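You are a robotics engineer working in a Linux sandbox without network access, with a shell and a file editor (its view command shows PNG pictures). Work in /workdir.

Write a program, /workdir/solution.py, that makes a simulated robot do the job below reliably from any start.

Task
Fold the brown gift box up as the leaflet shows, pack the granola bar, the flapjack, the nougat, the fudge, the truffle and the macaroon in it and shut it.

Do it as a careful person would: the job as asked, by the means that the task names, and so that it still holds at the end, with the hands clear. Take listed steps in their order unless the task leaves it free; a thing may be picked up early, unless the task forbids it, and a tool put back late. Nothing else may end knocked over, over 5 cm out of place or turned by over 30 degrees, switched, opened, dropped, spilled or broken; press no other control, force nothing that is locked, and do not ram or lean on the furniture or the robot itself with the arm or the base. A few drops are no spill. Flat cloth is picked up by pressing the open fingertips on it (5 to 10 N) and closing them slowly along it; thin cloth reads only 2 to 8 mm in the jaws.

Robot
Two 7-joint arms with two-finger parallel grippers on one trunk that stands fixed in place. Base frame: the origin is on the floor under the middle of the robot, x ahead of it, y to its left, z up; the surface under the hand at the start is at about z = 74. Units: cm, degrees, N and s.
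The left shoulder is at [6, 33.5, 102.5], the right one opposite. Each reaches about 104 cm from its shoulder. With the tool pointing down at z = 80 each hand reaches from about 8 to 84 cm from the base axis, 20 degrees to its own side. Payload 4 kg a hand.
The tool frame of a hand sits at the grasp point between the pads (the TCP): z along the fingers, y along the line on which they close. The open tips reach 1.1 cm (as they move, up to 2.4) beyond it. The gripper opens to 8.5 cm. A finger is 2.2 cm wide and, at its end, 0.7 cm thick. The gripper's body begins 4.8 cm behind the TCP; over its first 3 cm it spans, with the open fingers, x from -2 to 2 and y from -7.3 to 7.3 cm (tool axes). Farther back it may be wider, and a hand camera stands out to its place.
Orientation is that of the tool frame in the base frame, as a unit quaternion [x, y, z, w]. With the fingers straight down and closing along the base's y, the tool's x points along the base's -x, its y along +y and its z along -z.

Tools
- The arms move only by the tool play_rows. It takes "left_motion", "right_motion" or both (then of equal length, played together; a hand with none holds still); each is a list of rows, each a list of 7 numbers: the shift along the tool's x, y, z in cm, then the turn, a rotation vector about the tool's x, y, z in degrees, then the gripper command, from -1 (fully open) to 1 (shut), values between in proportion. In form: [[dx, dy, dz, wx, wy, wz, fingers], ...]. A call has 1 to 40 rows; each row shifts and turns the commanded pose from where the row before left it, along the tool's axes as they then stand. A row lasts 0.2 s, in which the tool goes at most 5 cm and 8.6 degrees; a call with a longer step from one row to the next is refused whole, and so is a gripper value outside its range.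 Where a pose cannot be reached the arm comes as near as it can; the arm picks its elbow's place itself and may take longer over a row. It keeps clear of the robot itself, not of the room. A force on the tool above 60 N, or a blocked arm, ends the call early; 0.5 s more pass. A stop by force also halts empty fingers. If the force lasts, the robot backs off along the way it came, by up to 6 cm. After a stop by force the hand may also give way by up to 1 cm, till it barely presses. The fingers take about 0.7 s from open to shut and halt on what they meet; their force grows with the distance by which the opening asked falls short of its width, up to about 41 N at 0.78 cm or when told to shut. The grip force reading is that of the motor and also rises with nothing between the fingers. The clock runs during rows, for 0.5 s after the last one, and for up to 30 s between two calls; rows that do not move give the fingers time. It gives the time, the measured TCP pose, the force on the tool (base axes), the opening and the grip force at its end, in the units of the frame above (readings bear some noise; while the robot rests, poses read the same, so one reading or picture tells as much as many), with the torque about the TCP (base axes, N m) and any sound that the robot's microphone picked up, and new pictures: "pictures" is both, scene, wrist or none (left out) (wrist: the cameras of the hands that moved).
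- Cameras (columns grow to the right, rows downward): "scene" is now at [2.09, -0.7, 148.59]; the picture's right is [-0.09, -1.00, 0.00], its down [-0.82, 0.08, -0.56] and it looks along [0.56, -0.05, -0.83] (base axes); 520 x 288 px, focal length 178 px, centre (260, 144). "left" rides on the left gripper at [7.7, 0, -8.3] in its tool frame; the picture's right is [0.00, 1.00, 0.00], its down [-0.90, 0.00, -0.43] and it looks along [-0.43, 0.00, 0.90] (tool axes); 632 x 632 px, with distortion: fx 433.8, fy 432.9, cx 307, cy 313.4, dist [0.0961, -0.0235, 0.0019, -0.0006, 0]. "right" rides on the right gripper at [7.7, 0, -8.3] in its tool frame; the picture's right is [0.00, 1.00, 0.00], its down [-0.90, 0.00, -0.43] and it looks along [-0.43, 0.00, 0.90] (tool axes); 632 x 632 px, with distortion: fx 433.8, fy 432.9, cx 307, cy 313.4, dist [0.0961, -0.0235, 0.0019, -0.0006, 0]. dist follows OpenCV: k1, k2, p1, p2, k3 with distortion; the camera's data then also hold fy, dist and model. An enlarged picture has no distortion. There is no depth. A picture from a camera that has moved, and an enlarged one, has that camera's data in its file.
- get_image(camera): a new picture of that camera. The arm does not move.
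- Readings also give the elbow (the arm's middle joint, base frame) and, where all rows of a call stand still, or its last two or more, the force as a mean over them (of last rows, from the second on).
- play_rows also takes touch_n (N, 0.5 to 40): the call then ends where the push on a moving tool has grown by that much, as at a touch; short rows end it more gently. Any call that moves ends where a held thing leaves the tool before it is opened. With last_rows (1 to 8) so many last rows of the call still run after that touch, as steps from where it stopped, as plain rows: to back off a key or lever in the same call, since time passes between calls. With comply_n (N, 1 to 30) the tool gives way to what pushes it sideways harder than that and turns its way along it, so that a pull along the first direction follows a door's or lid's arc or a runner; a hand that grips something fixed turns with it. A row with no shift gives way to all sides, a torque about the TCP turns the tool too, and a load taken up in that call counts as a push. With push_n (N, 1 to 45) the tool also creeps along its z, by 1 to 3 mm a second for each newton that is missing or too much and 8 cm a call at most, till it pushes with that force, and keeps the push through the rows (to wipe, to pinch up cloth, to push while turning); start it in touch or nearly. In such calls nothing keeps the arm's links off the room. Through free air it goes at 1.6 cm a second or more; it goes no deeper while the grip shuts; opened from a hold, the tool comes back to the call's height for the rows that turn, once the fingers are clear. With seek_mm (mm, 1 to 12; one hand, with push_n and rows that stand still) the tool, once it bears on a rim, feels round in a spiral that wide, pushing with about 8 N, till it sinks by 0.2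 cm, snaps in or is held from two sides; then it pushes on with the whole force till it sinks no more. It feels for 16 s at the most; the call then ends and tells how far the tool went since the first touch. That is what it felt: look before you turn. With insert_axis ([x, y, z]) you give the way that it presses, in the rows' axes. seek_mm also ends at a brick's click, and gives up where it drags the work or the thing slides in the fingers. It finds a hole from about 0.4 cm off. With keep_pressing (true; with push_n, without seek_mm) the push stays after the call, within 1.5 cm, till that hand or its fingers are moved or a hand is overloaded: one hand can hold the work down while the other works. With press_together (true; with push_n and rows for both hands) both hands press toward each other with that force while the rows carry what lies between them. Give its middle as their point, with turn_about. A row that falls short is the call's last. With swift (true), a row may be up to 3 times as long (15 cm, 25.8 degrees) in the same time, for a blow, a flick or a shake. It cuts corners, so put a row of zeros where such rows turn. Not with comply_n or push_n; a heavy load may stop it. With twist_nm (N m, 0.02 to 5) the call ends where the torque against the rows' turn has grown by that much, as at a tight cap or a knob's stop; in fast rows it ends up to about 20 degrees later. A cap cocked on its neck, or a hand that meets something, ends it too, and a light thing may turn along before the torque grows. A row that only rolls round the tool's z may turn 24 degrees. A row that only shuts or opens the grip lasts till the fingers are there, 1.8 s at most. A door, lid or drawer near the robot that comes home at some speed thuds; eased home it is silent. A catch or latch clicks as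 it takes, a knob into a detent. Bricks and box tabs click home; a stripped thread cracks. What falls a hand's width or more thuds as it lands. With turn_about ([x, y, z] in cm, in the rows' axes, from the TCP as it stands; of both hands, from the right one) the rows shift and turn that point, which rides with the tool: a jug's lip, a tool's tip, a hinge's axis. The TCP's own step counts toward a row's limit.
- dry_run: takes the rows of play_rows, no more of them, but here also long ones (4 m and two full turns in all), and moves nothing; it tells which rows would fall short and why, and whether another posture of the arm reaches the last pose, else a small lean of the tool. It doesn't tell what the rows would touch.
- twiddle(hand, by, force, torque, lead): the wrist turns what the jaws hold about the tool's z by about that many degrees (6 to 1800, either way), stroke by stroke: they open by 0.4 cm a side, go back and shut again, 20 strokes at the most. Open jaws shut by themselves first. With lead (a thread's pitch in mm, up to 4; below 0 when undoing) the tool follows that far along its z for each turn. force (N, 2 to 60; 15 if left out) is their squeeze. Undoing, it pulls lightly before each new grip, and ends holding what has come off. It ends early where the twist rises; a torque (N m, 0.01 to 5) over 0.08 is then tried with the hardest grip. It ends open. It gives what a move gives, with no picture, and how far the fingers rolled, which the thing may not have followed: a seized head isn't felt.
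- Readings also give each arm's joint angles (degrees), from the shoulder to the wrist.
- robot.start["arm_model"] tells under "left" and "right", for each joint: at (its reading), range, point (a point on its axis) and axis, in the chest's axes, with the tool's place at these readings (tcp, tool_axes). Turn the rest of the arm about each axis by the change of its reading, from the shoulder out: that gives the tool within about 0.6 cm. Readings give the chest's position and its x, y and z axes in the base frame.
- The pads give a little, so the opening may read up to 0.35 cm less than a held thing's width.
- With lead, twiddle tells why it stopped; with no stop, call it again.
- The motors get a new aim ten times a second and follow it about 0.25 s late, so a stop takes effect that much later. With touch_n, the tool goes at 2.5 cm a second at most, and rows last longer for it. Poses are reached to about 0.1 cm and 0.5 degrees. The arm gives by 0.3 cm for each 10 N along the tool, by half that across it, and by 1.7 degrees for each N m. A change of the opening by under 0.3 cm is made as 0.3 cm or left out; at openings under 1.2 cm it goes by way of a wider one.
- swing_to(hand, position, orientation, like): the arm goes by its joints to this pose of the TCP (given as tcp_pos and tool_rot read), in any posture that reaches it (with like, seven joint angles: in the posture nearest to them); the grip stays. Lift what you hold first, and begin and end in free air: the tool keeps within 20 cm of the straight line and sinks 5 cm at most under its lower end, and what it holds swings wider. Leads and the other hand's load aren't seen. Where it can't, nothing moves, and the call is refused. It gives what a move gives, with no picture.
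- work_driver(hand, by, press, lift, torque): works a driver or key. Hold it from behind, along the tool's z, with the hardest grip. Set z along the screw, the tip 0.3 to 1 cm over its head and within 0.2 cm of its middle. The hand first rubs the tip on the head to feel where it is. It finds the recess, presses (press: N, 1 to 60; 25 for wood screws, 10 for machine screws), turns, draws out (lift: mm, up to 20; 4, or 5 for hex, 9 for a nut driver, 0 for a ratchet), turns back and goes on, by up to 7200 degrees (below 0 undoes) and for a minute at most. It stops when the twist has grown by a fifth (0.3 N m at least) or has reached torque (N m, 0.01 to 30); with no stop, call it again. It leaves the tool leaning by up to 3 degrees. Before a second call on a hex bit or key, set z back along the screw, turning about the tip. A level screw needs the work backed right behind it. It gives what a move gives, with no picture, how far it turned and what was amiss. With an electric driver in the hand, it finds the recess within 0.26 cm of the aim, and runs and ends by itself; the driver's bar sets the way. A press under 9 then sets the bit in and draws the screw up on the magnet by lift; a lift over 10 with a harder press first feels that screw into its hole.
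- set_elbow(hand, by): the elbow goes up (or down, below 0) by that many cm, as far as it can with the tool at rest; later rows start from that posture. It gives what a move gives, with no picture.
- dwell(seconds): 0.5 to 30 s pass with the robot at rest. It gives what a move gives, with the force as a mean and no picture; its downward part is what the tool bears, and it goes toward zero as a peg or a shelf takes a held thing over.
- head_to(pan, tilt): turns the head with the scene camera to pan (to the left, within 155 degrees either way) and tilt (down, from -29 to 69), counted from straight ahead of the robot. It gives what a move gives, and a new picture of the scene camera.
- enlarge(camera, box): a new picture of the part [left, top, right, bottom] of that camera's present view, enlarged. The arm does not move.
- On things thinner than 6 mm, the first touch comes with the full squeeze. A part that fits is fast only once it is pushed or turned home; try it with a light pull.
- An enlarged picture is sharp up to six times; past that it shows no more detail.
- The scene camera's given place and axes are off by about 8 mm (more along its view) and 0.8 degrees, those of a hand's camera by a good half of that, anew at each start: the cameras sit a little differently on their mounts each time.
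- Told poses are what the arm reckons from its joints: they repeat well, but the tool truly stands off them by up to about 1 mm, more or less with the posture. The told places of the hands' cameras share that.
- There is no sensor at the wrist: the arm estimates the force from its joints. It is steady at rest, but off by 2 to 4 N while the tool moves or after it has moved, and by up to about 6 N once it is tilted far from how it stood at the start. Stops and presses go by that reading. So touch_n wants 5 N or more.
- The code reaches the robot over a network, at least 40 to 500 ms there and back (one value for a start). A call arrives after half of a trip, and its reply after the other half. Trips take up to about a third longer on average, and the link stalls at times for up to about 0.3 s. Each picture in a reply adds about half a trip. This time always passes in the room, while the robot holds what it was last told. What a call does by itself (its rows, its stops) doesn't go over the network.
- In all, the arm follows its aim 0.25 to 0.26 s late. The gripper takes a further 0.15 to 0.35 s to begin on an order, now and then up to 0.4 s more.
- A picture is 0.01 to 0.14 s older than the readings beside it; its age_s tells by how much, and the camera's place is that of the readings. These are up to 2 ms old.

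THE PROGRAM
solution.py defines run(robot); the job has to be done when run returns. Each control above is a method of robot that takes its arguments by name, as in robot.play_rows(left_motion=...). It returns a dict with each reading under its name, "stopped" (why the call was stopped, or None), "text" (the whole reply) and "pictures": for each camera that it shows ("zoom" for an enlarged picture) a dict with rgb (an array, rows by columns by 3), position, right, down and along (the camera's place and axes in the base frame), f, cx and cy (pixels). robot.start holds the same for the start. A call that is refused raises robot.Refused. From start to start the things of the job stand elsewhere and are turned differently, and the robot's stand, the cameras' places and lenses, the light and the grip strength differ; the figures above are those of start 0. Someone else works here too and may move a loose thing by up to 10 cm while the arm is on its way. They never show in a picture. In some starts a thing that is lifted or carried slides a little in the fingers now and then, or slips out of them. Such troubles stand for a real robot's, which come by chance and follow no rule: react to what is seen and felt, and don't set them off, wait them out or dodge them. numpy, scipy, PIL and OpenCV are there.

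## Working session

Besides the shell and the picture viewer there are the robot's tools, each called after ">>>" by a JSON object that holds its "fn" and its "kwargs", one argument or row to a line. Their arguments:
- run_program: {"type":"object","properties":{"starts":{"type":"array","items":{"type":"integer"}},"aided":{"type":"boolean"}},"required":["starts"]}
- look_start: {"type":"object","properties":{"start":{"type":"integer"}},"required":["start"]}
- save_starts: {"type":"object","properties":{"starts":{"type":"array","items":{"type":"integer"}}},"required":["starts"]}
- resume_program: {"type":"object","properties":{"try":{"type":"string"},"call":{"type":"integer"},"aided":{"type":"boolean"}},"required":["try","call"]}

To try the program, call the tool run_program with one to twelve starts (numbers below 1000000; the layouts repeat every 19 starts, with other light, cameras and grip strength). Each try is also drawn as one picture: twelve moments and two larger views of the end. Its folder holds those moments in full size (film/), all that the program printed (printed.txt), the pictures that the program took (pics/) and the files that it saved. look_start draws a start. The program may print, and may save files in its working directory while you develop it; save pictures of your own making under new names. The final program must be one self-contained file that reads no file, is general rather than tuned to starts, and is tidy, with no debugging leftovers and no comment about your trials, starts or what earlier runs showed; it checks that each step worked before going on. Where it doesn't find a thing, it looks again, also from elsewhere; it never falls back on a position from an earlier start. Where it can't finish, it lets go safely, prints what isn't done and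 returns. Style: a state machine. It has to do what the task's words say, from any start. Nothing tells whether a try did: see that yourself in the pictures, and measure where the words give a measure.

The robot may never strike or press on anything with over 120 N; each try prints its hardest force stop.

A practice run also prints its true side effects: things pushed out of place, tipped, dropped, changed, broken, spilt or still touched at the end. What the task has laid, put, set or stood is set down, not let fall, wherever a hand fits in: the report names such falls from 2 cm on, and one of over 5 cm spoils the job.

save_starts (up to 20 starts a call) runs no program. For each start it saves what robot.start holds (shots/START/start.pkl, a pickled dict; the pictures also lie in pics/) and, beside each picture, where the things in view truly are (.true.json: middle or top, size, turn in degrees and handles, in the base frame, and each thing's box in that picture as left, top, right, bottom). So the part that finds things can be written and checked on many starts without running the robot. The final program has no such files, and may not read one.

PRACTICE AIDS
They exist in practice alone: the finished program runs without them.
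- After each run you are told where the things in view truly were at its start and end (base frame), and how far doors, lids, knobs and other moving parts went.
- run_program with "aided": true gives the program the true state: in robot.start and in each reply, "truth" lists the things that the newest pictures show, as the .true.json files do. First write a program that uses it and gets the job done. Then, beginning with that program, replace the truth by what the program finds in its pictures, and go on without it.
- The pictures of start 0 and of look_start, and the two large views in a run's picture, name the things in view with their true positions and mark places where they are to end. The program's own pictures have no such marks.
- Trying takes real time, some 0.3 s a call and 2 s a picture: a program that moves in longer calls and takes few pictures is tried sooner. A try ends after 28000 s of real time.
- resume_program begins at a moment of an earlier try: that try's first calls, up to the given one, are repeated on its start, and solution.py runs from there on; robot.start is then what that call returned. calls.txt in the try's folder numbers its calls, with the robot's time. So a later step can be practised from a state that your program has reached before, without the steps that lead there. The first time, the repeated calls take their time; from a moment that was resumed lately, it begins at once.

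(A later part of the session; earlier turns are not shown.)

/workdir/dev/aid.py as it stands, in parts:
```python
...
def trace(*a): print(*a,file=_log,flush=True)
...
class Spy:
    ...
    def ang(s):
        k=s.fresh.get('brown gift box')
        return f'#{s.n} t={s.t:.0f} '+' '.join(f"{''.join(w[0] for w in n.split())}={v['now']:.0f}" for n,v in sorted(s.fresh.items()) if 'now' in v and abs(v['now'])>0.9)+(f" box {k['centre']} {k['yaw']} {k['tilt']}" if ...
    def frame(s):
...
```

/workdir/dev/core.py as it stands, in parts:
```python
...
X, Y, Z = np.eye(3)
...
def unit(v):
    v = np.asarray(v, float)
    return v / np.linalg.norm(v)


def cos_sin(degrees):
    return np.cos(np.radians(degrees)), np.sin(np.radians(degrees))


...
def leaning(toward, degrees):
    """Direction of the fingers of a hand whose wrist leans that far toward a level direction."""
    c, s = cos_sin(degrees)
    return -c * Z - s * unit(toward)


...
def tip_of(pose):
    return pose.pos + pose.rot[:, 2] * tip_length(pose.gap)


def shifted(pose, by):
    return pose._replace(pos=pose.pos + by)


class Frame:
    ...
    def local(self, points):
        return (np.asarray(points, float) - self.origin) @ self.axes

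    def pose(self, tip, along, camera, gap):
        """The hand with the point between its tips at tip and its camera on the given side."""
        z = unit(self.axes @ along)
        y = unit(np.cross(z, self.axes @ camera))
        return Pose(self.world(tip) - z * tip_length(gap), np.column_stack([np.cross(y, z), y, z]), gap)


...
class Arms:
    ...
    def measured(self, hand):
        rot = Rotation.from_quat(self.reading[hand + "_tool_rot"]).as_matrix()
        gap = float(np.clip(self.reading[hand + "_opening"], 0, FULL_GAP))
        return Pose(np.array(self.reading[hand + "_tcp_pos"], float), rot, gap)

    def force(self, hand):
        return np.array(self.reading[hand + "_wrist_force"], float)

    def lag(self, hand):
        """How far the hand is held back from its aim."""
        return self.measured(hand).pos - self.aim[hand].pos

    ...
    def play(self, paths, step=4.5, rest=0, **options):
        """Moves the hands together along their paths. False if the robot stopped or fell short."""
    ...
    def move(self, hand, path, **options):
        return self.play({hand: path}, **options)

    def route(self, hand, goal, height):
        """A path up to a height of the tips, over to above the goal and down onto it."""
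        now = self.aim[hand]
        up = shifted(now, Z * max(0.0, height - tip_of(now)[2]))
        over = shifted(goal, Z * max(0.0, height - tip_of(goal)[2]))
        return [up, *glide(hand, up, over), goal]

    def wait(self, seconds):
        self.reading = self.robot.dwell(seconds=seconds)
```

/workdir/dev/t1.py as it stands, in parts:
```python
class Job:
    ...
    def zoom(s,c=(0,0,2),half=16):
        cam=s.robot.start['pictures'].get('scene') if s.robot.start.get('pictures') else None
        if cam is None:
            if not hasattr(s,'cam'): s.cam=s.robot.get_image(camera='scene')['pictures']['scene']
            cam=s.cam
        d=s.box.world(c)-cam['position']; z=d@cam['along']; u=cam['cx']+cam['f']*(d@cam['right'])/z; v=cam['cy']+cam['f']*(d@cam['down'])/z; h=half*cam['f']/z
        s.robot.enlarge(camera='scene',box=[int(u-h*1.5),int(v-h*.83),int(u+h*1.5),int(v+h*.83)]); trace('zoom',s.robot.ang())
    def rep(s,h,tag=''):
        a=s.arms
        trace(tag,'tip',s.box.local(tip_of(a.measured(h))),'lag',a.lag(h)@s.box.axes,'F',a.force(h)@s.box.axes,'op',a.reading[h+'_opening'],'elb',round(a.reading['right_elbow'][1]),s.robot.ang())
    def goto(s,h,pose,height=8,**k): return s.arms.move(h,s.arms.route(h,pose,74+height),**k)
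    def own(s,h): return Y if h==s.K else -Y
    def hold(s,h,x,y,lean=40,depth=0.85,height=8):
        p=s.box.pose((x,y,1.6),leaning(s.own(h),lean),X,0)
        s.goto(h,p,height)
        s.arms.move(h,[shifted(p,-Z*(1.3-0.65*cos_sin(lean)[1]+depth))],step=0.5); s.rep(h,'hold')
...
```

```bash
cd /workdir
cat > dev/e9.py <<'E'
def run(robot):
    s=Job(robot); a=s.arms
    v=int(round(s.box.origin[0]))
    a.play({h:a.route(h,s.box.pose(s.own(h)*d+Z*16,-Z,X,0),92) for h,d in((s.F,6),(s.K,16))})
    s.hold(s.K,0,0,lean=45,depth=1.5); h=s.F
    name='right side'
    trials={40:[('in',al,p) for al in (5,0) for p in (.3,.55,.9)],42:[('in',al,p) for al in (12,-3) for p in (.3,.55,.9)],37:[(k,0,p) for k in ('narrow','out') for p in (.3,.55,.9)]}[v]
    for kind,al,press in trials:
        along=leaning(X,al); across=unit(X-along*(X@along))
        gap=0.
        if kind=='in':
            gap=5. if al>3 else 0
        if kind=='in' and al>3: off=-across*gap/2; cam=Y
        elif kind=='narrow': off=across*1.1; cam=X
        else: off=across*0.65; cam=Y
        if kind=='out': along=leaning(X,3); 
        s.box=s.robot.frame()
        at=lambda r,z: s.box.pose(X*(8.65+r)+Z*z+off,along,cam,gap)
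        s.goto(h,at(5.6,1.0),2)
        a.move(h,[at(5.6,-.12)],step=.4,rest=1); z0=(s.box.local(tip_of(a.measured(h)))-off)[2]; f0=a.force(h); l0=a.lag(h)@s.box.axes
        a.move(h,[at(4.85-press,-.12)],step=.3,rest=2)
        if name not in s.robot.fresh: s.robot.get_image(camera=h)
        rows=[]
        for z in (-.12,.1,.25,.4,.55,.7,.7,.7,.9,1.1):
            a.move(h,[at(np.sqrt(4.85**2-z*z)-press,z)],rest=2)
            tip=s.box.local(tip_of(a.measured(h)))-off; e=4.85*np.sin(np.radians(s.robot.fresh.get(name,{'now':np.nan})['now']))
            F=(a.force(h)-f0)@s.box.axes
            rows.append((tip[2],tip[2]-e,tip[0]-8.65-np.sqrt(4.85**2-e*e)-s.box.local(s.robot.frame().origin)[0],F[0],F[2]))
        rows=np.array(rows).T
        trace(kind,al,press,'z0',round(z0,2),'lag0',l0,'op',a.reading[h+'_opening'],s.robot.ang())
        for n,r in zip(('z','slip','pen','Fx'),rows): trace('  ',n,r.round(2 if n!='Fx' else 0))
        a.move(h,[at(5.6,1.0)])
E
dev/mk dev/e9.py
```

```text
(no output)
```

>>> {"fn": "run_program", "kwargs": {
  "starts": [9,10,13],
  "aided": true
}}

```text
start 9: the program ran to its end; ended at 146 s after 87 calls; force stops 0; side effects: gift box is still touched; picture: runs/015_start9/film.png
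truly, at the start (base frame, cm): brown gift box middle [39.9, -2.8, 74.1], turned 2.0 degrees; granola bar middle [65.5, 21.9, 74.8], turned 134.0 degrees; brown gift box inside top [39.9, -2.6, 74.3], turned 2.0 degrees; flapjack middle [58.9, 7.9, 74.9], turned 7.0 degrees; nougat middle [57.1, -19.9, 75.0], turned 150.0 degrees; fudge middle [67.4, -6.0, 75.0], turned 7.0 degrees; truffle middle [64.5, -23.3, 75.1], turned 149.0 degrees; macaroon middle [60.0, -6.2, 75.1], turned 59.0 degrees; brown gift box back wall middle [39.6, 7.8, 74.1], turned to -0.0 degrees (shut 90.0, open 0.0); brown gift box lid middle [39.3, 17.8, 74.1], turned to 0.0 degrees (shut 90.0, open 0.0); brown gift box right lid wing middle [49.3, 18.4, 74.1], turned to 0.0 degrees (shut 90.0, open 0.0); brown gift box right back ear middle [50.6, 8.0, 74.1], turned to 0.0 degrees (shut 90.0, open 0.0); brown gift box inner wall middle [40.3, -18.8, 74.1], turned to 0.0 degrees (shut 90.0, open 0.0); brown gift box wall top middle [40.3, -16.1, 74.1], turned to -0.0 degrees (shut 90.0, open 0.0); brown gift box lid flap middle [39.0, 27.4, 74.1], turned to 0.0 degrees (shut 90.0, open 0.0); brown gift box left lid wing middle [29.2, 17.9, 74.1], turned to 0.0 degrees (shut 90.0, open 0.0)
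truly, at the end (base frame, cm): brown gift box middle [39.5, -3.0, 74.1], turned 1.0 degrees; granola bar middle [65.5, 21.9, 74.8], turned 134.0 degrees; brown gift box inside top [39.5, -2.8, 74.3], turned 1.0 degrees; flapjack middle [58.9, 7.9, 74.9], turned 7.0 degrees; nougat middle [57.1, -19.9, 75.0], turned 150.0 degrees; fudge middle [67.4, -6.0, 75.0], turned 7.0 degrees; truffle middle [64.5, -23.3, 75.1], turned 149.0 degrees; macaroon middle [60.0, -6.2, 75.1], turned 59.0 degrees; brown gift box right side middle [50.6, -2.7, 74.2], turned to 0.2 degrees (shut 90.0, open 0.0); brown gift box back wall middle [39.3, 7.6, 74.1], turned to 0.0 degrees (shut 90.0, open 0.0); brown gift box left side middle [28.5, -3.3, 74.1], turned to 0.0 degrees (shut 90.0, open 0.0); brown gift box right back ear middle [50.3, 7.8, 74.2], turned to 0.0 degrees (shut 90.0, open 0.0); brown gift box right front ear middle [50.8, -13.5, 74.2], turned to 0.0 degrees (shut 90.0, open 0.0); brown gift box front wall middle [39.8, -13.6, 74.1], turned to -0.0 degrees (shut 90.0, open 0.0); brown gift box left back ear middle [28.2, 7.2, 74.2], turned to 0.0 degrees (shut 90.0, open 0.0); brown gift box wall top middle [39.9, -16.3, 74.2], turned to -0.0 degrees (shut 90.0, open 0.0)
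truly, parts that move: brown gift box back wall turns from 90 (shut) to 0 (open) degrees: -0 at the start, -0 to -0 on the way, 0 at the end; brown gift box lid turns from 90 (shut) to 0 (open) degrees: 0 at the start, 0 to 0 on the way, 0 at the end; brown gift box right lid wing turns from 90 (shut) to 0 (open) degrees: 0 at the start, 0 to 0 on the way, 0 at the end; brown gift box right back ear turns from 90 (shut) to 0 (open) degrees: 0 at the start, 0 to 0 on the way, 0 at the end; brown gift box inner wall turns from 90 (shut) to 0 (open) degrees: 0 at the start, 0 to 0 on the way, 0 at the end; brown gift box wall top turns from 90 (shut) to 0 (open) degrees: -0 at the start, -0 to -0 on the way, -0 at the end; brown gift box lid flap turns from 90 (shut) to 0 (open) degrees: 0 at the start, 0 to 0 on the way, 0 at the end; brown gift box left lid wing turns from 90 (shut) to 0 (open) degrees: 0 at the start, 0 to 0 on the way, 0 at the end

start 10: the program ran to its end; ended at 121 s after 87 calls; force stops 0; side effects: gift box is still touched; picture: runs/015_start10/film.png
truly, at the start (base frame, cm): brown gift box middle [41.8, -7.4, 74.1], turned 2.0 degrees; granola bar middle [67.0, 10.9, 74.8], turned 177.0 degrees; brown gift box inside top [41.8, -7.2, 74.3], turned 2.0 degrees; flapjack middle [60.2, 11.6, 74.9], turned 103.0 degrees; nougat middle [54.3, -31.0, 75.0], turned -69.0 degrees; fudge middle [67.8, -18.8, 75.0], turned -131.0 degrees; truffle middle [60.0, -15.5, 75.1], turned -11.0 degrees; macaroon middle [65.5, -0.5, 75.1], turned -177.0 degrees; brown gift box right front ear middle [53.2, -17.9, 74.1], turned to -0.0 degrees (shut 90.0, open 0.0); brown gift box inner wall middle [42.3, -23.4, 74.1],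 turned to 0.0 degrees (shut 90.0, open 0.0); brown gift box wall top middle [42.2, -20.7, 74.1], turned to -0.0 degrees (shut 90.0, open 0.0); brown gift box front wall middle [42.1, -18.0, 74.1], turned to -0.0 degrees (shut 90.0, open 0.0); brown gift box right lid wing middle [51.3, 13.8, 74.1], turned to 0.0 degrees (shut 90.0, open 0.0); brown gift box right back ear middle [52.6, 3.4, 74.1], turned to 0.0 degrees (shut 90.0, open 0.0); brown gift box lid middle [41.3, 13.2, 74.1], turned to 0.0 degrees (shut 90.0, open 0.0); brown gift box back wall middle [41.6, 3.2, 74.1], turned to -0.0 degrees (shut 90.0, open 0.0)
truly, at the end (base frame, cm): brown gift box middle [41.6, -7.7, 74.1], turned 1.0 degrees; granola bar middle [67.0, 10.9, 74.8], turned 177.0 degrees; brown gift box inside top [41.6, -7.6, 74.3], turned 1.0 degrees; flapjack middle [60.2, 11.6, 74.9], turned 103.0 degrees; nougat middle [54.3, -31.0, 75.0], turned -69.0 degrees; fudge middle [67.8, -18.8, 75.0], turned -131.0 degrees; truffle middle [60.0, -15.5, 75.1], turned -11.0 degrees; macaroon middle [65.5, -0.5, 75.1], turned -177.0 degrees; brown gift box right side middle [52.6, -7.5, 74.2], turned to 0.0 degrees (shut 90.0, open 0.0); brown gift box back wall middle [41.4, 2.8, 74.1], turned to 0.0 degrees (shut 90.0, open 0.0); brown gift box left side middle [30.5, -7.9, 74.2], turned to 0.0 degrees (shut 90.0, open 0.0); brown gift box right back ear middle [52.4, 3.0, 74.2], turned to 0.0 degrees (shut 90.0, open 0.0); brown gift box right front ear middle [52.8, -18.3, 74.2], turned to -0.0 degrees (shut 90.0, open 0.0); brown gift box front wall middle [41.7, -18.3, 74.2], turned to 0.0 degrees (shut 90.0, open 0.0); brown gift box left back ear middle [30.3, 2.6, 74.2], turned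 to 0.0 degrees (shut 90.0, open 0.0); brown gift box wall top middle [41.8, -21.1, 74.2], turned to -0.0 degrees (shut 90.0, open 0.0)
truly, parts that move: brown gift box right front ear turns from 90 (shut) to 0 (open) degrees: -0 at the start, -0 to -0 on the way, -0 at the end; brown gift box inner wall turns from 90 (shut) to 0 (open) degrees: 0 at the start, 0 to 0 on the way, 0 at the end; brown gift box wall top turns from 90 (shut) to 0 (open) degrees: -0 at the start, -0 to -0 on the way, -0 at the end; brown gift box front wall turns from 90 (shut) to 0 (open) degrees: -0 at the start, -0 to 0.1 on the way, 0 at the end; brown gift box right lid wing turns from 90 (shut) to 0 (open) degrees: 0 at the start, 0 to 0 on the way, 0 at the end; brown gift box right back ear turns from 90 (shut) to 0 (open) degrees: 0 at the start, 0 to 0 on the way, 0 at the end; brown gift box lid turns from 90 (shut) to 0 (open) degrees: 0 at the start, 0 to 0 on the way, 0 at the end; brown gift box back wall turns from 90 (shut) to 0 (open) degrees: -0 at the start, -0 to -0 on the way, 0 at the end

start 13: the program ran to its end; ended at 115 s after 87 calls; force stops 0; side effects: gift box is still touched; picture: runs/015_start13/film.png
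truly, at the start (base frame, cm): brown gift box middle [37.1, -3.2, 74.1], turned 2.0 degrees; granola bar middle [54.4, 30.2, 74.8], turned -29.0 degrees; brown gift box inside top [37.1, -3.1, 74.3], turned 2.0 degrees; flapjack middle [68.0, 6.1, 74.9], turned 5.0 degrees; nougat middle [61.3, -13.5, 75.0], turned -16.0 degrees; fudge middle [53.0, -25.4, 75.0], turned -44.0 degrees; truffle middle [54.0, 19.5, 75.1], turned -157.0 degrees; macaroon middle [58.8, -20.8, 75.1], turned -86.0 degrees; brown gift box right front ear middle [48.5, -13.6, 74.1], turned to -0.0 degrees (shut 90.0, open 0.0); brown gift box inner wall middle [37.7, -19.2, 74.1], turned to 0.0 degrees (shut 90.0, open 0.0); brown gift box wall top middle [37.6, -16.6, 74.1], turned to -0.0 degrees (shut 90.0, open 0.0); brown gift box front wall middle [37.5, -13.8, 74.1], turned to -0.0 degrees (shut 90.0, open 0.0); brown gift box right lid wing middle [46.4, 18.0, 74.1], turned to 0.0 degrees (shut 90.0, open 0.0); brown gift box right side middle [48.2, -2.8, 74.1], turned to 0.0 degrees (shut 90.0, open 0.0); brown gift box right back ear middle [47.8, 7.7, 74.1], turned to 0.0 degrees (shut 90.0, open 0.0); brown gift box left front ear middle [26.4, -14.4, 74.1], turned to -0.0 degrees (shut 90.0, open 0.0)
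truly, at the end (base frame, cm): brown gift box middle [36.9, -3.4, 74.1], turned 2.0 degrees; granola bar middle [54.4, 30.2, 74.8], turned -29.0 degrees; brown gift box inside top [36.9, -3.2, 74.3], turned 2.0 degrees; flapjack middle [68.0, 6.1, 74.9], turned 5.0 degrees; nougat middle [61.3, -13.5, 75.0], turned -16.0 degrees; fudge middle [53.0, -25.4, 75.0], turned -44.0 degrees; truffle middle [54.0, 19.5, 75.1], turned -157.0 degrees; macaroon middle [58.8, -20.8, 75.1], turned -86.0 degrees; brown gift box right side middle [48.0, -3.0, 74.1], turned to 0.0 degrees (shut 90.0, open 0.0); brown gift box back wall middle [36.6, 7.2, 74.1], turned to 0.0 degrees (shut 90.0, open 0.0); brown gift box left side middle [25.9, -3.8, 74.1], turned to 0.0 degrees (shut 90.0, open 0.0); brown gift box right back ear middle [47.6, 7.5, 74.2], turned to 0.0 degrees (shut 90.0, open 0.0); brown gift box right front ear middle [48.4, -13.8, 74.2], turned to 0.0 degrees (shut 90.0, open 0.0); brown gift box front wall middle [37.3, -14.0, 74.1], turned to -0.0 degrees (shut 90.0, open 0.0); brown gift box left back ear middle [25.5, 6.7, 74.2], turned to 0.0 degrees (shut 90.0, open 0.0); brown gift box wall top middle [37.4, -16.7, 74.1], turned to -0.0 degrees (shut 90.0, open 0.0)
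truly, parts that move: brown gift box right front ear turns from 90 (shut) to 0 (open) degrees: -0 at the start, -0 to -0 on the way, 0 at the end; brown gift box inner wall turns from 90 (shut) to 0 (open) degrees: 0 at the start, 0 to 0 on the way, 0 at the end; brown gift box wall top turns from 90 (shut) to 0 (open) degrees: -0 at the start, -0 to -0 on the way, -0 at the end; brown gift box front wall turns from 90 (shut) to 0 (open) degrees: -0 at the start, -0 to -0 on the way, -0 at the end; brown gift box right lid wing turns from 90 (shut) to 0 (open) degrees: 0 at the start, 0 to 0 on the way, 0 at the end; brown gift box right side turns from 90 (shut) to 0 (open) degrees: 0 at the start, 0 to 14.3 on the way, 0 at the end; brown gift box right back ear turns from 90 (shut) to 0 (open) degrees: 0 at the start, 0 to 0 on the way, 0 at the end; brown gift box left front ear turns from 90 (shut) to 0 (open) degrees: -0 at the start, -0 to -0 on the way, 0 at the end
```

```bash
cd /workdir && dev/pr 140
```

```text
== /workdir/runs/015_start10
hold tip [-0.03  0.    0.6 ] lag [-0.03  0.01  1.33] F [-1.35  5.54 24.5 ] op 0.0 elb -29 #3 t=10  box [41.8, -7.5, 74.1] 1.0 0
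in 12 0.3 z0 0.13 lag0 [-0.02  0.04  0.25] op 5.05 #16 t=30  box [41.8, -7.5, 74.1] 1.0 0
   z [0.13 0.22 0.36 0.51 0.64 0.7  0.71 0.72 1.04 1.29]
   slip [0.13 0.11 0.15 0.11 0.16 0.11 0.12 0.13 1.04 1.29]
   pen [-0.16 -0.19 -0.21 -0.2  -0.18 -0.18 -0.18 -0.19 -0.46 -0.45]
   Fx [5. 5. 3. 5. 5. 5. 5. 5. 0. 2.]
in 12 0.55 z0 0.13 lag0 [-0.08 -0.03  0.25] op 5.05 #30 t=48  box [41.8, -7.6, 74.1] 1.0 0
   z [0.11 0.27 0.42 0.52 0.71 0.82 0.82 0.81 0.98 1.33]
   slip [0.1  0.1  0.13 0.11 0.09 0.13 0.13 0.12 0.1  1.33]
   pen [-0.19 -0.19 -0.21 -0.21 -0.23 -0.22 -0.22 -0.22 -0.23 -0.7 ]
   Fx [ 6.  6.  6.  7.  6.  7.  7.  7.  6. -0.]
in 12 0.9 z0 0.12 lag0 [-0.05  0.04  0.24] op 5.21 #44 t=66 rs=13 box [41.6, -7.7, 74.1] 1.0 0
   z [0.2  0.34 0.47 0.64 0.77 0.96 0.95 0.95 1.07 1.25]
   slip [0.13 0.12 0.12 0.1  0.12 0.11 0.1  0.1  0.1  0.12]
   pen [-0.27 -0.25 -0.26 -0.24 -0.26 -0.28 -0.26 -0.27 -0.3  -0.28]
   Fx [ 9.  9. 10.  9.  9.  9.  9.  9. 10.  8.]
in -3 0.3 z0 0.02 lag0 [-0.03  0.01  0.14] op 0.0 #58 t=84  box [41.6, -7.7, 74.1] 1.0 0
   z [0.09 0.23 0.33 0.5  0.65 0.86 0.85 0.85 1.03 1.28]
   slip [0.02 0.   0.02 0.43 0.58 0.79 0.78 0.78 0.96 1.21]
   pen [-0.14 -0.14 -0.15 -0.33 -0.4  -0.42 -0.42 -0.42 -0.39 -0.45]
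   Fx [ 2.  3.  2. -1. -0. -0. -0. -0. -1. -1.]
in -3 0.55 z0 0.02 lag0 [-0.03 -0.01  0.14] op 0.0 #72 t=102  box [41.6, -7.7, 74.1] 1.0 0
   z [0.09 0.3  0.38 0.56 0.67 0.84 0.85 0.85 1.05 1.16]
   slip [-0.07 -0.08 -0.07 -0.09 -0.06  0.01  0.02  0.02  1.05  1.16]
   pen [-0.17 -0.18 -0.19 -0.18 -0.19 -0.19 -0.2  -0.2  -0.69 -0.73]
   Fx [7. 6. 5. 6. 5. 6. 5. 5. 1. 0.]
in -3 0.9 z0 0.05 lag0 [0.02 0.01 0.17] op 0.0 #86 t=120 rs=15 box [41.6, -7.7, 74.1] 1.0 0
   z [0.16 0.36 0.48 0.67 0.73 0.87 0.87 0.89 1.08 1.24]
   slip [ 0.01 -0.01 -0.   -0.   -0.03 -0.01 -0.01 -0.01 -0.02 -0.01]
   pen [-0.2  -0.23 -0.17 -0.2  -0.17 -0.18 -0.18 -0.2  -0.19 -0.21]
   Fx [ 9. 10. 10.  9.  8.  8.  8.  8.  8.  8.]
== /workdir/runs/015_start13
hold tip [ 0.02 -0.09  0.62] lag [ 0.02 -0.07  1.34] F [-0.39  5.82 33.  ] op 0.0 elb -27 #3 t=10  box [37.1, -3.3, 74.1] 2.0 0
narrow 0 0.3 z0 0.01 lag0 [-0.03  0.02  0.13] op 0.0 #16 t=27 rs=1 box [37.1, -3.3, 74.1] 2.0 0
   z [0.   0.09 0.14 0.27 0.43 0.67 0.68 0.68 0.91 1.08]
   slip [ 0.    0.01 -0.   -0.02  0.12  0.57  0.58  0.58  0.81  0.98]
   pen [-0.05 -0.06 -0.06 -0.06 -0.07 -0.37 -0.36 -0.36 -0.39 -0.47]
   Fx [5. 6. 6. 5. 5. 0. 0. 0. 1. 1.]
narrow 0 0.55 z0 0.0 lag0 [-0.04  0.01  0.12] op 0.0 #30 t=45 rs=14 box [37.1, -3.3, 74.1] 2.0 0
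   z [0.   0.2  0.34 0.45 0.58 0.74 0.74 0.74 0.94 1.09]
   slip [-0.1  -0.09 -0.09 -0.12 -0.12 -0.12 -0.12 -0.12 -0.1  -0.11]
   pen [-0.06 -0.07 -0.08 -0.06 -0.08 -0.08 -0.07 -0.07 -0.05 -0.04]
   Fx [8. 8. 8. 8. 9. 8. 8. 8. 8. 8.]
narrow 0 0.9 z0 -0.03 lag0 [-0.06 -0.    0.09] op 0.0 #44 t=62  box [36.9, -3.4, 74.1] 2.0 0
   z [0.14 0.27 0.44 0.58 0.7  0.82 0.82 0.82 1.01 1.15]
   slip [ 0.   -0.02  0.   -0.   -0.02 -0.02 -0.02 -0.02 -0.02  1.14]
   pen [-0.08 -0.06 -0.07 -0.05 -0.07 -0.11 -0.09 -0.1  -0.07 -0.94]
   Fx [13. 13. 12. 12. 12. 12. 12. 12. 12.  2.]
out 0 0.3 z0 0.01 lag0 [-0.    0.02  0.13] op 0.0 #58 t=80  box [36.9, -3.4, 74.1] 2.0 0
   z [0.04 0.14 0.32 0.51 0.67 0.77 0.76 0.76 1.   1.22]
   slip [ 0.02 -0.    0.02  0.47  0.63  0.73  0.72  0.72  0.96  1.18]
   pen [-0.17 -0.15 -0.16 -0.36 -0.36 -0.38 -0.38 -0.38 -0.4  -0.43]
   Fx [ 4.  4.  3.  1.  0.  0.  0. -0.  0.  0.]
out 0 0.55 z0 0.02 lag0 [-0.02 -0.05  0.14] op 0.0 #72 t=97  box [36.9, -3.4, 74.1] 2.0 0
   z [0.14 0.31 0.45 0.59 0.71 0.82 0.86 0.85 1.08 1.26]
   slip [-0.    0.01 -0.01 -0.01 -0.    0.01  0.86  0.85  1.08  1.26]
   pen [-0.18 -0.18 -0.18 -0.17 -0.17 -0.19 -0.59 -0.59 -0.63 -0.7 ]
   Fx [6. 6. 6. 6. 6. 6. 1. 1. 1. 1.]
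out 0 0.9 z0 0.08 lag0 [-0.02  0.04  0.2 ] op 0.0 #86 t=114  box [36.9, -3.4, 74.1] 2.0 0
   z [0.27 0.28 0.44 0.53 0.69 0.94 0.93 0.93 1.11 1.3 ]
   slip [0.27 0.28 0.44 0.53 0.69 0.94 0.93 0.93 1.11 1.3 ]
   pen [-0.8  -0.83 -0.84 -0.87 -0.91 -0.85 -0.85 -0.85 -0.93 -0.97]
   Fx [ 2.  0.  0.  0. -1. -0. -0. -0. -0.  0.]
== /workdir/runs/015_start9
hold tip [ 0.06 -0.07  0.62] lag [ 0.06 -0.05  1.34] F [-0.01  6.5  28.6 ] op 0.0 elb -26 #3 t=11  box [39.9, -2.8, 74.1] 2.0 0
in 5 0.3 z0 0.02 lag0 [-0.08  0.03  0.13] op 5.05 #16 t=33  box [39.8, -2.9, 74.1] 2.0 0
   z [0.02 0.09 0.21 0.36 0.49 0.63 0.63 0.63 0.88 1.1 ]
   slip [0.02 0.03 0.04 0.01 0.02 0.03 0.03 0.03 0.86 1.08]
   pen [-0.13 -0.13 -0.13 -0.13 -0.14 -0.14 -0.14 -0.14 -0.43 -0.44]
   Fx [ 3.  4.  4.  4.  4.  4.  4.  4. -0.  0.]
in 5 0.55 z0 -0.01 lag0 [-0.01 -0.01  0.1 ] op 5.21 #30 t=55 rs=13 box [39.8, -2.9, 74.1] 2.0 0
   z [0.06 0.19 0.32 0.42 0.52 0.69 0.69 0.7  0.85 1.13]
   slip [ 0.01 -0.   -0.01 -0.01 -0.01 -0.01 -0.01 -0.   -0.01  0.02]
   pen [-0.19 -0.22 -0.23 -0.19 -0.2  -0.22 -0.18 -0.18 -0.19 -0.19]
   Fx [8. 8. 8. 8. 8. 9. 9. 8. 8. 8.]
in 5 0.9 z0 -0.0 lag0 [-0.1  -0.01  0.11] op 5.25 #44 t=77 rs=14 box [39.6, -3.0, 74.1] 1.0 0
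   z [0.07 0.27 0.42 0.56 0.71 0.88 0.88 0.86 1.02 1.18]
   slip [-0.01 -0.01  0.   -0.02 -0.02 -0.   -0.    0.   -0.02  0.  ]
   pen [-0.26 -0.26 -0.26 -0.26 -0.24 -0.25 -0.26 -0.25 -0.24 -0.25]
   Fx [12. 12. 12. 12. 12. 12. 12. 11. 11. 11.]
in 0 0.3 z0 -0.04 lag0 [-0.05  0.03  0.08] op 0.0 #58 t=99  box [39.6, -3.0, 74.1] 1.0 0
   z [0.01 0.18 0.3  0.41 0.56 0.76 0.75 0.75 1.   1.21]
   slip [-0.06 -0.06 -0.07 -0.07  0.53  0.73  0.72  0.72  0.97  1.18]
   pen [-0.14 -0.12 -0.13 -0.13 -0.43 -0.45 -0.45 -0.45 -0.48 -0.49]
   Fx [ 3.  3.  4.  3. -0. -1. -0. -1. -1. -1.]
in 0 0.55 z0 -0.03 lag0 [-0.08  0.04  0.09] op 0.0 #72 t=122  box [39.6, -3.0, 74.1] 1.0 0
   z [0.04 0.29 0.37 0.58 0.65 0.84 0.84 0.84 0.98 1.17]
   slip [-0.05 -0.03 -0.04 -0.05 -0.04 -0.02 -0.02 -0.02  0.98  1.17]
   pen [-0.13 -0.16 -0.16 -0.19 -0.19 -0.17 -0.18 -0.17 -0.63 -0.7 ]
   Fx [ 5.  6.  6.  6.  6.  6.  6.  6. -1. -0.]
in 0 0.9 z0 -0.06 lag0 [-0.03 -0.    0.06] op 0.0 #86 t=144 rs=15 box [39.5, -3.0, 74.1] 1.0 0
   z [0.11 0.32 0.44 0.56 0.72 0.81 0.83 0.83 1.04 1.2 ]
   slip [-0.08 -0.07 -0.04 -0.08 -0.06 -0.09 -0.09 -0.09 -0.06 -0.07]
   pen [-0.21 -0.22 -0.23 -0.22 -0.23 -0.21 -0.18 -0.18 -0.21 -0.2 ]
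   Fx [10. 10.  9.  9.  9.  9.  9.  9.  9. 10.]
```

```bash
cd /workdir
python - <<'E'
s=open('/workdir/dev/t1.py').read()
i=s.index("    def hold"); 
s=s[:i]+'''    def hold(s,h,x,y,lean=45,depth=1.4,height=8):
        p=s.box.pose((x,y,1.6),leaning(s.own(h),lean),X,0)
        s.goto(h,p,height)
        s.arms.move(h,[shifted(p,-Z*(1.3-0.65*cos_sin(lean)[1]+depth))],step=0.5); s.rep(h,'hold')
    def park(s,h,y=22,z=14):
        s.goto(h,s.box.pose(s.own(h)*y+Z*z,-Z,X,0),height=z)
    def push_arc(s,at,length,a0,a1,bite=1.1):
        w=[]
        for t in np.linspace(a0,a1,int(abs(a1-a0)/9)+2):
            c,n=cos_sin(t)
            if t<90: w.append(at(length*c+0.15*n,max(0.15,0.15+length*n-bite)))
            else: w.append(at((length-bite)*c+0.15*n,0.15+(length-bite)*n-0.15*c))
        return w
    def side(s,h,sg,y,T=146):
        a=s.arms; out=sg*X; e=s.own(h); L=4.85; hinge=out*8.65+e*y
        def two(ra,za,rb,zb,dy=0):
            pa=hinge+out*ra+Z*za-e*2.65; pb=hinge+out*rb+Z*zb+e*2.65; u=unit(pb-pa)
            along=unit(-Z+u*u[2]); n=np.cross(u,along); n*=np.sign(n@out)
            return s.box.pose((pa+pb)/2+n*1.1+e*dy,along,n*sg,4.)
        s.goto(h,two(L+.7,1.2,L+1.3,1.2),7)
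        a.move(h,[two(L+.7,-.2,L+1.3,-.2),two(L-.5,-.2,L+.1,-.2)],step=.4,rest=1); s.rep(h,'edge')
        lag=a.lag(h)@s.box.axes; hinge=hinge+out*(lag@out-.43); z=lag[2]-.2
        a.move(h,[two(L-.63,z-.1,L,z-.1),two(L-.7,z+.9,L-.1,z+.15)],step=.2,rest=1); s.rep(h,'A up')
        a.move(h,[two(L-.7,z+.9,L-.7,z+.15),two(L-.2,z+.9,L-.8,z+.15),two(L-.2,z+.15,L-.8,z+.15)],step=.2,rest=1); s.rep(h,'B in')
        w=[]
        for t in (14,19,24,30,36,43,50):
            c,n=cos_sin(t); r=L*c-np.interp(t,[25,50],[.7,.3]); w.append(two(r,z+L*n-.7,r,z+L*n-.7))
        at=lambda r,zz: two(r,z+zz,r,z+zz)
        a.move(h,w+s.push_arc(at,L,60,T)); a.wait(7); s.rep(h,'over')
        a.move(h,s.push_arc(at,L,T,70)[::2]+[at(2.2,L+1)]); s.rep(h,'rest')
    def sides(s,**k):
        s.hold('left',0,s.own('left')[1]*0.5)
        for sg in (1,-1):
            s.box=s.robot.frame()
            s.side('right',sg,4,**k)
    def ear(s,h,sg,T,lean=0):
        e=s.own(h); along=leaning(e,lean); w=[]
        for t in np.linspace(-12,T,15):
            c,n=cos_sin(t); d=e*c-sg*X*n; back=sg*X*c+e*n
            w.append(s.box.pose(sg*X*8.8+e*7.83+d*3.7+back*(0.15+1.1*abs(back[0])+0.65*abs(back[1]))+Z*1.8,along,X,0))
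        s.goto(h,w[0],7); s.arms.move(h,w); s.arms.wait(5); s.rep(h,'ear')
        s.arms.move(h,w[:6:-2]); s.rep(h,'rest')
    def ears(s,T=152):
        s.box=s.robot.frame()
        for sg in (-1,1): s.ear('right',sg,T)
        s.park('right',10); s.park('left',15); s.hold('right',0,s.own('right')[1]*6,lean=0,depth=1.); s.box=s.robot.frame()
        for sg in (-1,1): s.ear('left',sg,T,15)
        s.park('left',15); s.park('right',12)
'''
open('/workdir/dev/t1.py','w').write(s)
E
cat > dev/e7.py <<'E'
def run(robot):
    s=Job(robot)
    s.arms.play({h:s.arms.route(h,s.box.pose(s.own(h)*d+Z*16,-Z,X,0),92) for h,d in(('right',6),('left',16))})
    s.sides(); s.zoom(half=12)
    s.ears(); s.zoom(half=12)
E
dev/mk dev/e7.py
```

```text
(no output)
```

>>> {"fn": "run_program", "kwargs": {
  "starts": [9,10,14],
  "aided": true
}}

```text
start 9: the program ran to its end; ended at 129 s after 41 calls; force stops 0; side effects: none; picture: runs/016_start9/film.png
truly, at the start (base frame, cm): brown gift box middle [39.9, -2.8, 74.1], turned 2.0 degrees; granola bar middle [65.5, 21.9, 74.8], turned 134.0 degrees; brown gift box inside top [39.9, -2.6, 74.3], turned 2.0 degrees; flapjack middle [58.9, 7.9, 74.9], turned 7.0 degrees; nougat middle [57.1, -19.9, 75.0], turned 150.0 degrees; fudge middle [67.4, -6.0, 75.0], turned 7.0 degrees; truffle middle [64.5, -23.3, 75.1], turned 149.0 degrees; macaroon middle [60.0, -6.2, 75.1], turned 59.0 degrees; brown gift box back wall middle [39.6, 7.8, 74.1], turned to -0.0 degrees (shut 90.0, open 0.0); brown gift box lid middle [39.3, 17.8, 74.1], turned to 0.0 degrees (shut 90.0, open 0.0); brown gift box right lid wing middle [49.3, 18.4, 74.1], turned to 0.0 degrees (shut 90.0, open 0.0); brown gift box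 right back ear middle [50.6, 8.0, 74.1], turned to 0.0 degrees (shut 90.0, open 0.0); brown gift box inner wall middle [40.3, -18.8, 74.1], turned to 0.0 degrees (shut 90.0, open 0.0); brown gift box wall top middle [40.3, -16.1, 74.1], turned to -0.0 degrees (shut 90.0, open 0.0); brown gift box lid flap middle [39.0, 27.4, 74.1], turned to 0.0 degrees (shut 90.0, open 0.0); brown gift box left lid wing middle [29.2, 17.9, 74.1], turned to 0.0 degrees (shut 90.0, open 0.0)
truly, at the end (base frame, cm): brown gift box middle [40.0, -2.9, 74.2], turned 2.0 degrees; granola bar middle [65.5, 21.9, 74.8], turned 134.0 degrees; brown gift box inside top [40.0, -2.7, 74.3], turned 2.0 degrees; flapjack middle [58.9, 7.9, 74.9], turned 7.0 degrees; nougat middle [57.1, -19.9, 75.0], turned 150.0 degrees; fudge middle [67.4, -6.0, 75.0], turned 7.0 degrees; macaroon middle [60.0, -6.2, 75.1], turned 59.0 degrees; brown gift box left front ear middle [34.0, -11.0, 77.1], turned to 88.2 degrees (shut 90.0, open 0.0); brown gift box right front ear middle [46.6, -10.7, 77.2], turned to 86.8 degrees (shut 90.0, open 0.0); brown gift box wall top middle [40.4, -16.2, 74.2], turned to 0.0 degrees (shut 90.0, open 0.0); brown gift box front wall middle [40.3, -13.5, 74.2], turned to 0.0 degrees (shut 90.0, open 0.0); brown gift box left back ear middle [33.2, 4.9, 77.0], turned to 86.6 degrees (shut 90.0, open 0.0); brown gift box right back ear middle [46.3, 5.4, 77.1], turned to 85.5 degrees (shut 90.0, open 0.0); brown gift box inner wall middle [40.5, -18.9, 74.2], turned to -0.0 degrees (shut 90.0, open 0.0); brown gift box back wall middle [39.6, 7.7, 74.2], turned to -0.0 degrees (shut 90.0, open 0.0); brown gift box lid middle [39.3, 17.7, 74.1], turned to 0.0 degrees (shut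 90.0, open 0.0)
truly, parts that move: brown gift box back wall turns from 90 (shut) to 0 (open) degrees: -0 at the start, -0 to -0 on the way, -0 at the end; brown gift box lid turns from 90 (shut) to 0 (open) degrees: 0 at the start, 0 to 0 on the way, 0 at the end; brown gift box right lid wing turns from 90 (shut) to 0 (open) degrees: 0 at the start, 0 to 0 on the way, -0 at the end; brown gift box right back ear turns from 90 (shut) to 0 (open) degrees: 0 at the start, -6.3 to 148.3 on the way, 85.5 at the end; brown gift box inner wall turns from 90 (shut) to 0 (open) degrees: 0 at the start, 0 to 0 on the way, -0 at the end; brown gift box wall top turns from 90 (shut) to 0 (open) degrees: -0 at the start, -0 to -0 on the way, 0 at the end; brown gift box lid flap turns from 90 (shut) to 0 (open) degrees: 0 at the start, 0 to 0 on the way, 0 at the end; brown gift box left lid wing turns from 90 (shut) to 0 (open) degrees: 0 at the start, 0 to 0 on the way, 0 at the end

start 10: the program ran to its end; ended at 119 s after 41 calls; force stops 0; side effects: none; picture: runs/016_start10/film.png
truly, at the start (base frame, cm): brown gift box middle [41.8, -7.4, 74.1], turned 2.0 degrees; granola bar middle [67.0, 10.9, 74.8], turned 177.0 degrees; brown gift box inside top [41.8, -7.2, 74.3], turned 2.0 degrees; flapjack middle [60.2, 11.6, 74.9], turned 103.0 degrees; nougat middle [54.3, -31.0, 75.0], turned -69.0 degrees; fudge middle [67.8, -18.8, 75.0], turned -131.0 degrees; truffle middle [60.0, -15.5, 75.1], turned -11.0 degrees; macaroon middle [65.5, -0.5, 75.1], turned -177.0 degrees; brown gift box right front ear middle [53.2, -17.9, 74.1], turned to -0.0 degrees (shut 90.0, open 0.0); brown gift box inner wall middle [42.3, -23.4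, 74.1], turned to 0.0 degrees (shut 90.0, open 0.0); brown gift box wall top middle [42.2, -20.7, 74.1], turned to -0.0 degrees (shut 90.0, open 0.0); brown gift box front wall middle [42.1, -18.0, 74.1], turned to -0.0 degrees (shut 90.0, open 0.0); brown gift box right lid wing middle [51.3, 13.8, 74.1], turned to 0.0 degrees (shut 90.0, open 0.0); brown gift box right back ear middle [52.6, 3.4, 74.1], turned to 0.0 degrees (shut 90.0, open 0.0); brown gift box lid middle [41.3, 13.2, 74.1], turned to 0.0 degrees (shut 90.0, open 0.0); brown gift box back wall middle [41.6, 3.2, 74.1], turned to -0.0 degrees (shut 90.0, open 0.0)
truly, at the end (base frame, cm): brown gift box middle [37.8, -12.1, 74.2], turned 23.0 degrees; granola bar middle [67.0, 10.9, 74.8], turned 177.0 degrees; brown gift box inside top [37.7, -11.9, 74.3], turned 23.0 degrees; flapjack middle [60.2, 11.6, 74.9], turned 103.0 degrees; nougat middle [54.3, -31.0, 75.0], turned -69.0 degrees; fudge middle [67.8, -18.8, 75.0], turned -131.0 degrees; truffle middle [60.0, -15.5, 75.1], turned -11.0 degrees; macaroon middle [65.5, -0.5, 75.1], turned -177.0 degrees; brown gift box right front ear middle [47.8, -16.6, 77.8], turned to 85.3 degrees (shut 90.0, open 0.0); brown gift box right back ear middle [42.9, 1.5, 76.1], turned to -1.5 degrees (shut 90.0, open 0.0); brown gift box front wall middle [41.8, -21.8, 74.2], turned to 0.5 degrees (shut 90.0, open 0.0); brown gift box right lid wing middle [38.9, 11.1, 74.2], turned to 0.0 degrees (shut 90.0, open 0.0); brown gift box wall top middle [42.9, -24.3, 74.2], turned to -0.0 degrees (shut 90.0, open 0.0); brown gift box inner wall middle [43.9, -26.8, 74.2], turned to -0.0 degrees (shut 90.0, open 0.0); brown gift box right side middle [47.0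, -8.2, 76.2], turned to 56.7 degrees (shut 90.0, open 0.0); brown gift box lid middle [29.8, 7.0, 74.2], turned to -0.2 degrees (shut 90.0, open 0.0)
truly, parts that move: brown gift box right front ear turns from 90 (shut) to 0 (open) degrees: -0 at the start, -5.2 to 147.6 on the way, 85.3 at the end; brown gift box inner wall turns from 90 (shut) to 0 (open) degrees: 0 at the start, 0 to 0 on the way, -0 at the end; brown gift box wall top turns from 90 (shut) to 0 (open) degrees: -0 at the start, -0 to -0 on the way, -0 at the end; brown gift box front wall turns from 90 (shut) to 0 (open) degrees: -0 at the start, -0 to 0.5 on the way, 0.5 at the end; brown gift box right lid wing turns from 90 (shut) to 0 (open) degrees: 0 at the start, 0 to 0 on the way, 0 at the end; brown gift box right back ear turns from 90 (shut) to 0 (open) degrees: 0 at the start, -5.2 to 0 on the way, -1.5 at the end; brown gift box lid turns from 90 (shut) to 0 (open) degrees: 0 at the start, -0.2 to 0 on the way, -0.2 at the end; brown gift box back wall turns from 90 (shut) to 0 (open) degrees: -0 at the start, -0 to 0.2 on the way, 0.2 at the end

start 14: the program ran to its end; ended at 123 s after 41 calls; force stops 0; side effects: none; picture: runs/016_start14/film.png
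truly, at the start (base frame, cm): brown gift box middle [46.7, -3.3, 74.1], turned -174.0 degrees; granola bar middle [60.5, 17.6, 74.8], turned -135.0 degrees; brown gift box inside top [46.7, -3.5, 74.3], turned -174.0 degrees; flapjack middle [69.1, 14.8, 74.9], turned -3.0 degrees; nougat middle [66.0, -16.9, 75.0], turned 130.0 degrees; fudge middle [68.4, 6.7, 75.0], turned 86.0 degrees; truffle middle [68.7, -2.4, 75.1], turned 14.0 degrees; macaroon middle [74.2, -31.6, 75.1], turned 136.0 degrees; brown gift box right lid wing middle [38.7, -25.1, 74.1], turned to 0.0 degrees (shut 90.0, open 0.0); brown gift box right back ear middle [36.7, -14.8, 74.1], turned to 0.0 degrees (shut 90.0, open 0.0); brown gift box inner wall middle [45.2, 12.6, 74.1], turned to 0.0 degrees (shut 90.0, open 0.0); brown gift box lid middle [48.7, -23.8, 74.1], turned to 0.0 degrees (shut 90.0, open 0.0); brown gift box back wall middle [47.7, -13.8, 74.1], turned to -0.0 degrees (shut 90.0, open 0.0); brown gift box wall top middle [45.4, 10.0, 74.1], turned to -0.0 degrees (shut 90.0, open 0.0); brown gift box front wall middle [45.7, 7.2, 74.1], turned to -0.0 degrees (shut 90.0, open 0.0); brown gift box right front ear middle [34.7, 6.3, 74.1], turned to -0.0 degrees (shut 90.0, open 0.0)
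truly, at the end (base frame, cm): brown gift box middle [46.8, -3.4, 74.2], turned -173.0 degrees; granola bar middle [60.5, 17.6, 74.8], turned -135.0 degrees; brown gift box inside top [46.8, -3.5, 74.3], turned -173.0 degrees; flapjack middle [69.1, 14.8, 74.9], turned -3.0 degrees; nougat middle [66.0, -16.9, 75.0], turned 130.0 degrees; fudge middle [68.4, 6.7, 75.0], turned 86.0 degrees; truffle middle [68.7, -2.4, 75.1], turned 14.0 degrees; macaroon middle [74.2, -31.6, 75.1], turned 136.0 degrees; brown gift box right back ear middle [41.4, -12.1, 77.0], turned to 86.2 degrees (shut 90.0, open 0.0); brown gift box left back ear middle [54.3, -10.5, 77.1], turned to 86.4 degrees (shut 90.0, open 0.0); brown gift box left front ear middle [52.1, 5.3, 77.2], turned to 88.3 degrees (shut 90.0, open 0.0); brown gift box back wall middle [48.1, -13.9, 74.2], turned to 0.0 degrees (shut 90.0, open 0.0); brown gift box inner wall middle [44.7, 12.5, 74.2], turned to -0.0 degrees (shut 90.0, open 0.0); brown gift box wall top middle [45.1, 9.8, 74.2], turned to -0.0 degrees (shut 90.0, open 0.0); brown gift box right front ear middle [39.5, 3.8, 77.1], turned to 86.5 degrees (shut 90.0, open 0.0); brown gift box front wall middle [45.4, 7.1, 74.2], turned to 0.0 degrees (shut 90.0, open 0.0)
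truly, parts that move: brown gift box right lid wing turns from 90 (shut) to 0 (open) degrees: 0 at the start, 0 to 0 on the way, 0 at the end; brown gift box right back ear turns from 90 (shut) to 0 (open) degrees: 0 at the start, -9.4 to 148.3 on the way, 86.2 at the end; brown gift box inner wall turns from 90 (shut) to 0 (open) degrees: 0 at the start, 0 to 0 on the way, -0 at the end; brown gift box lid turns from 90 (shut) to 0 (open) degrees: 0 at the start, 0 to 0 on the way, -0 at the end; brown gift box back wall turns from 90 (shut) to 0 (open) degrees: -0 at the start, -0 to -0 on the way, 0 at the end; brown gift box wall top turns from 90 (shut) to 0 (open) degrees: -0 at the start, -0 to -0 on the way, -0 at the end; brown gift box front wall turns from 90 (shut) to 0 (open) degrees: -0 at the start, -0 to -0 on the way, 0 at the end; brown gift box right front ear turns from 90 (shut) to 0 (open) degrees: -0 at the start, -9.4 to 148.2 on the way, 86.5 at the end
```

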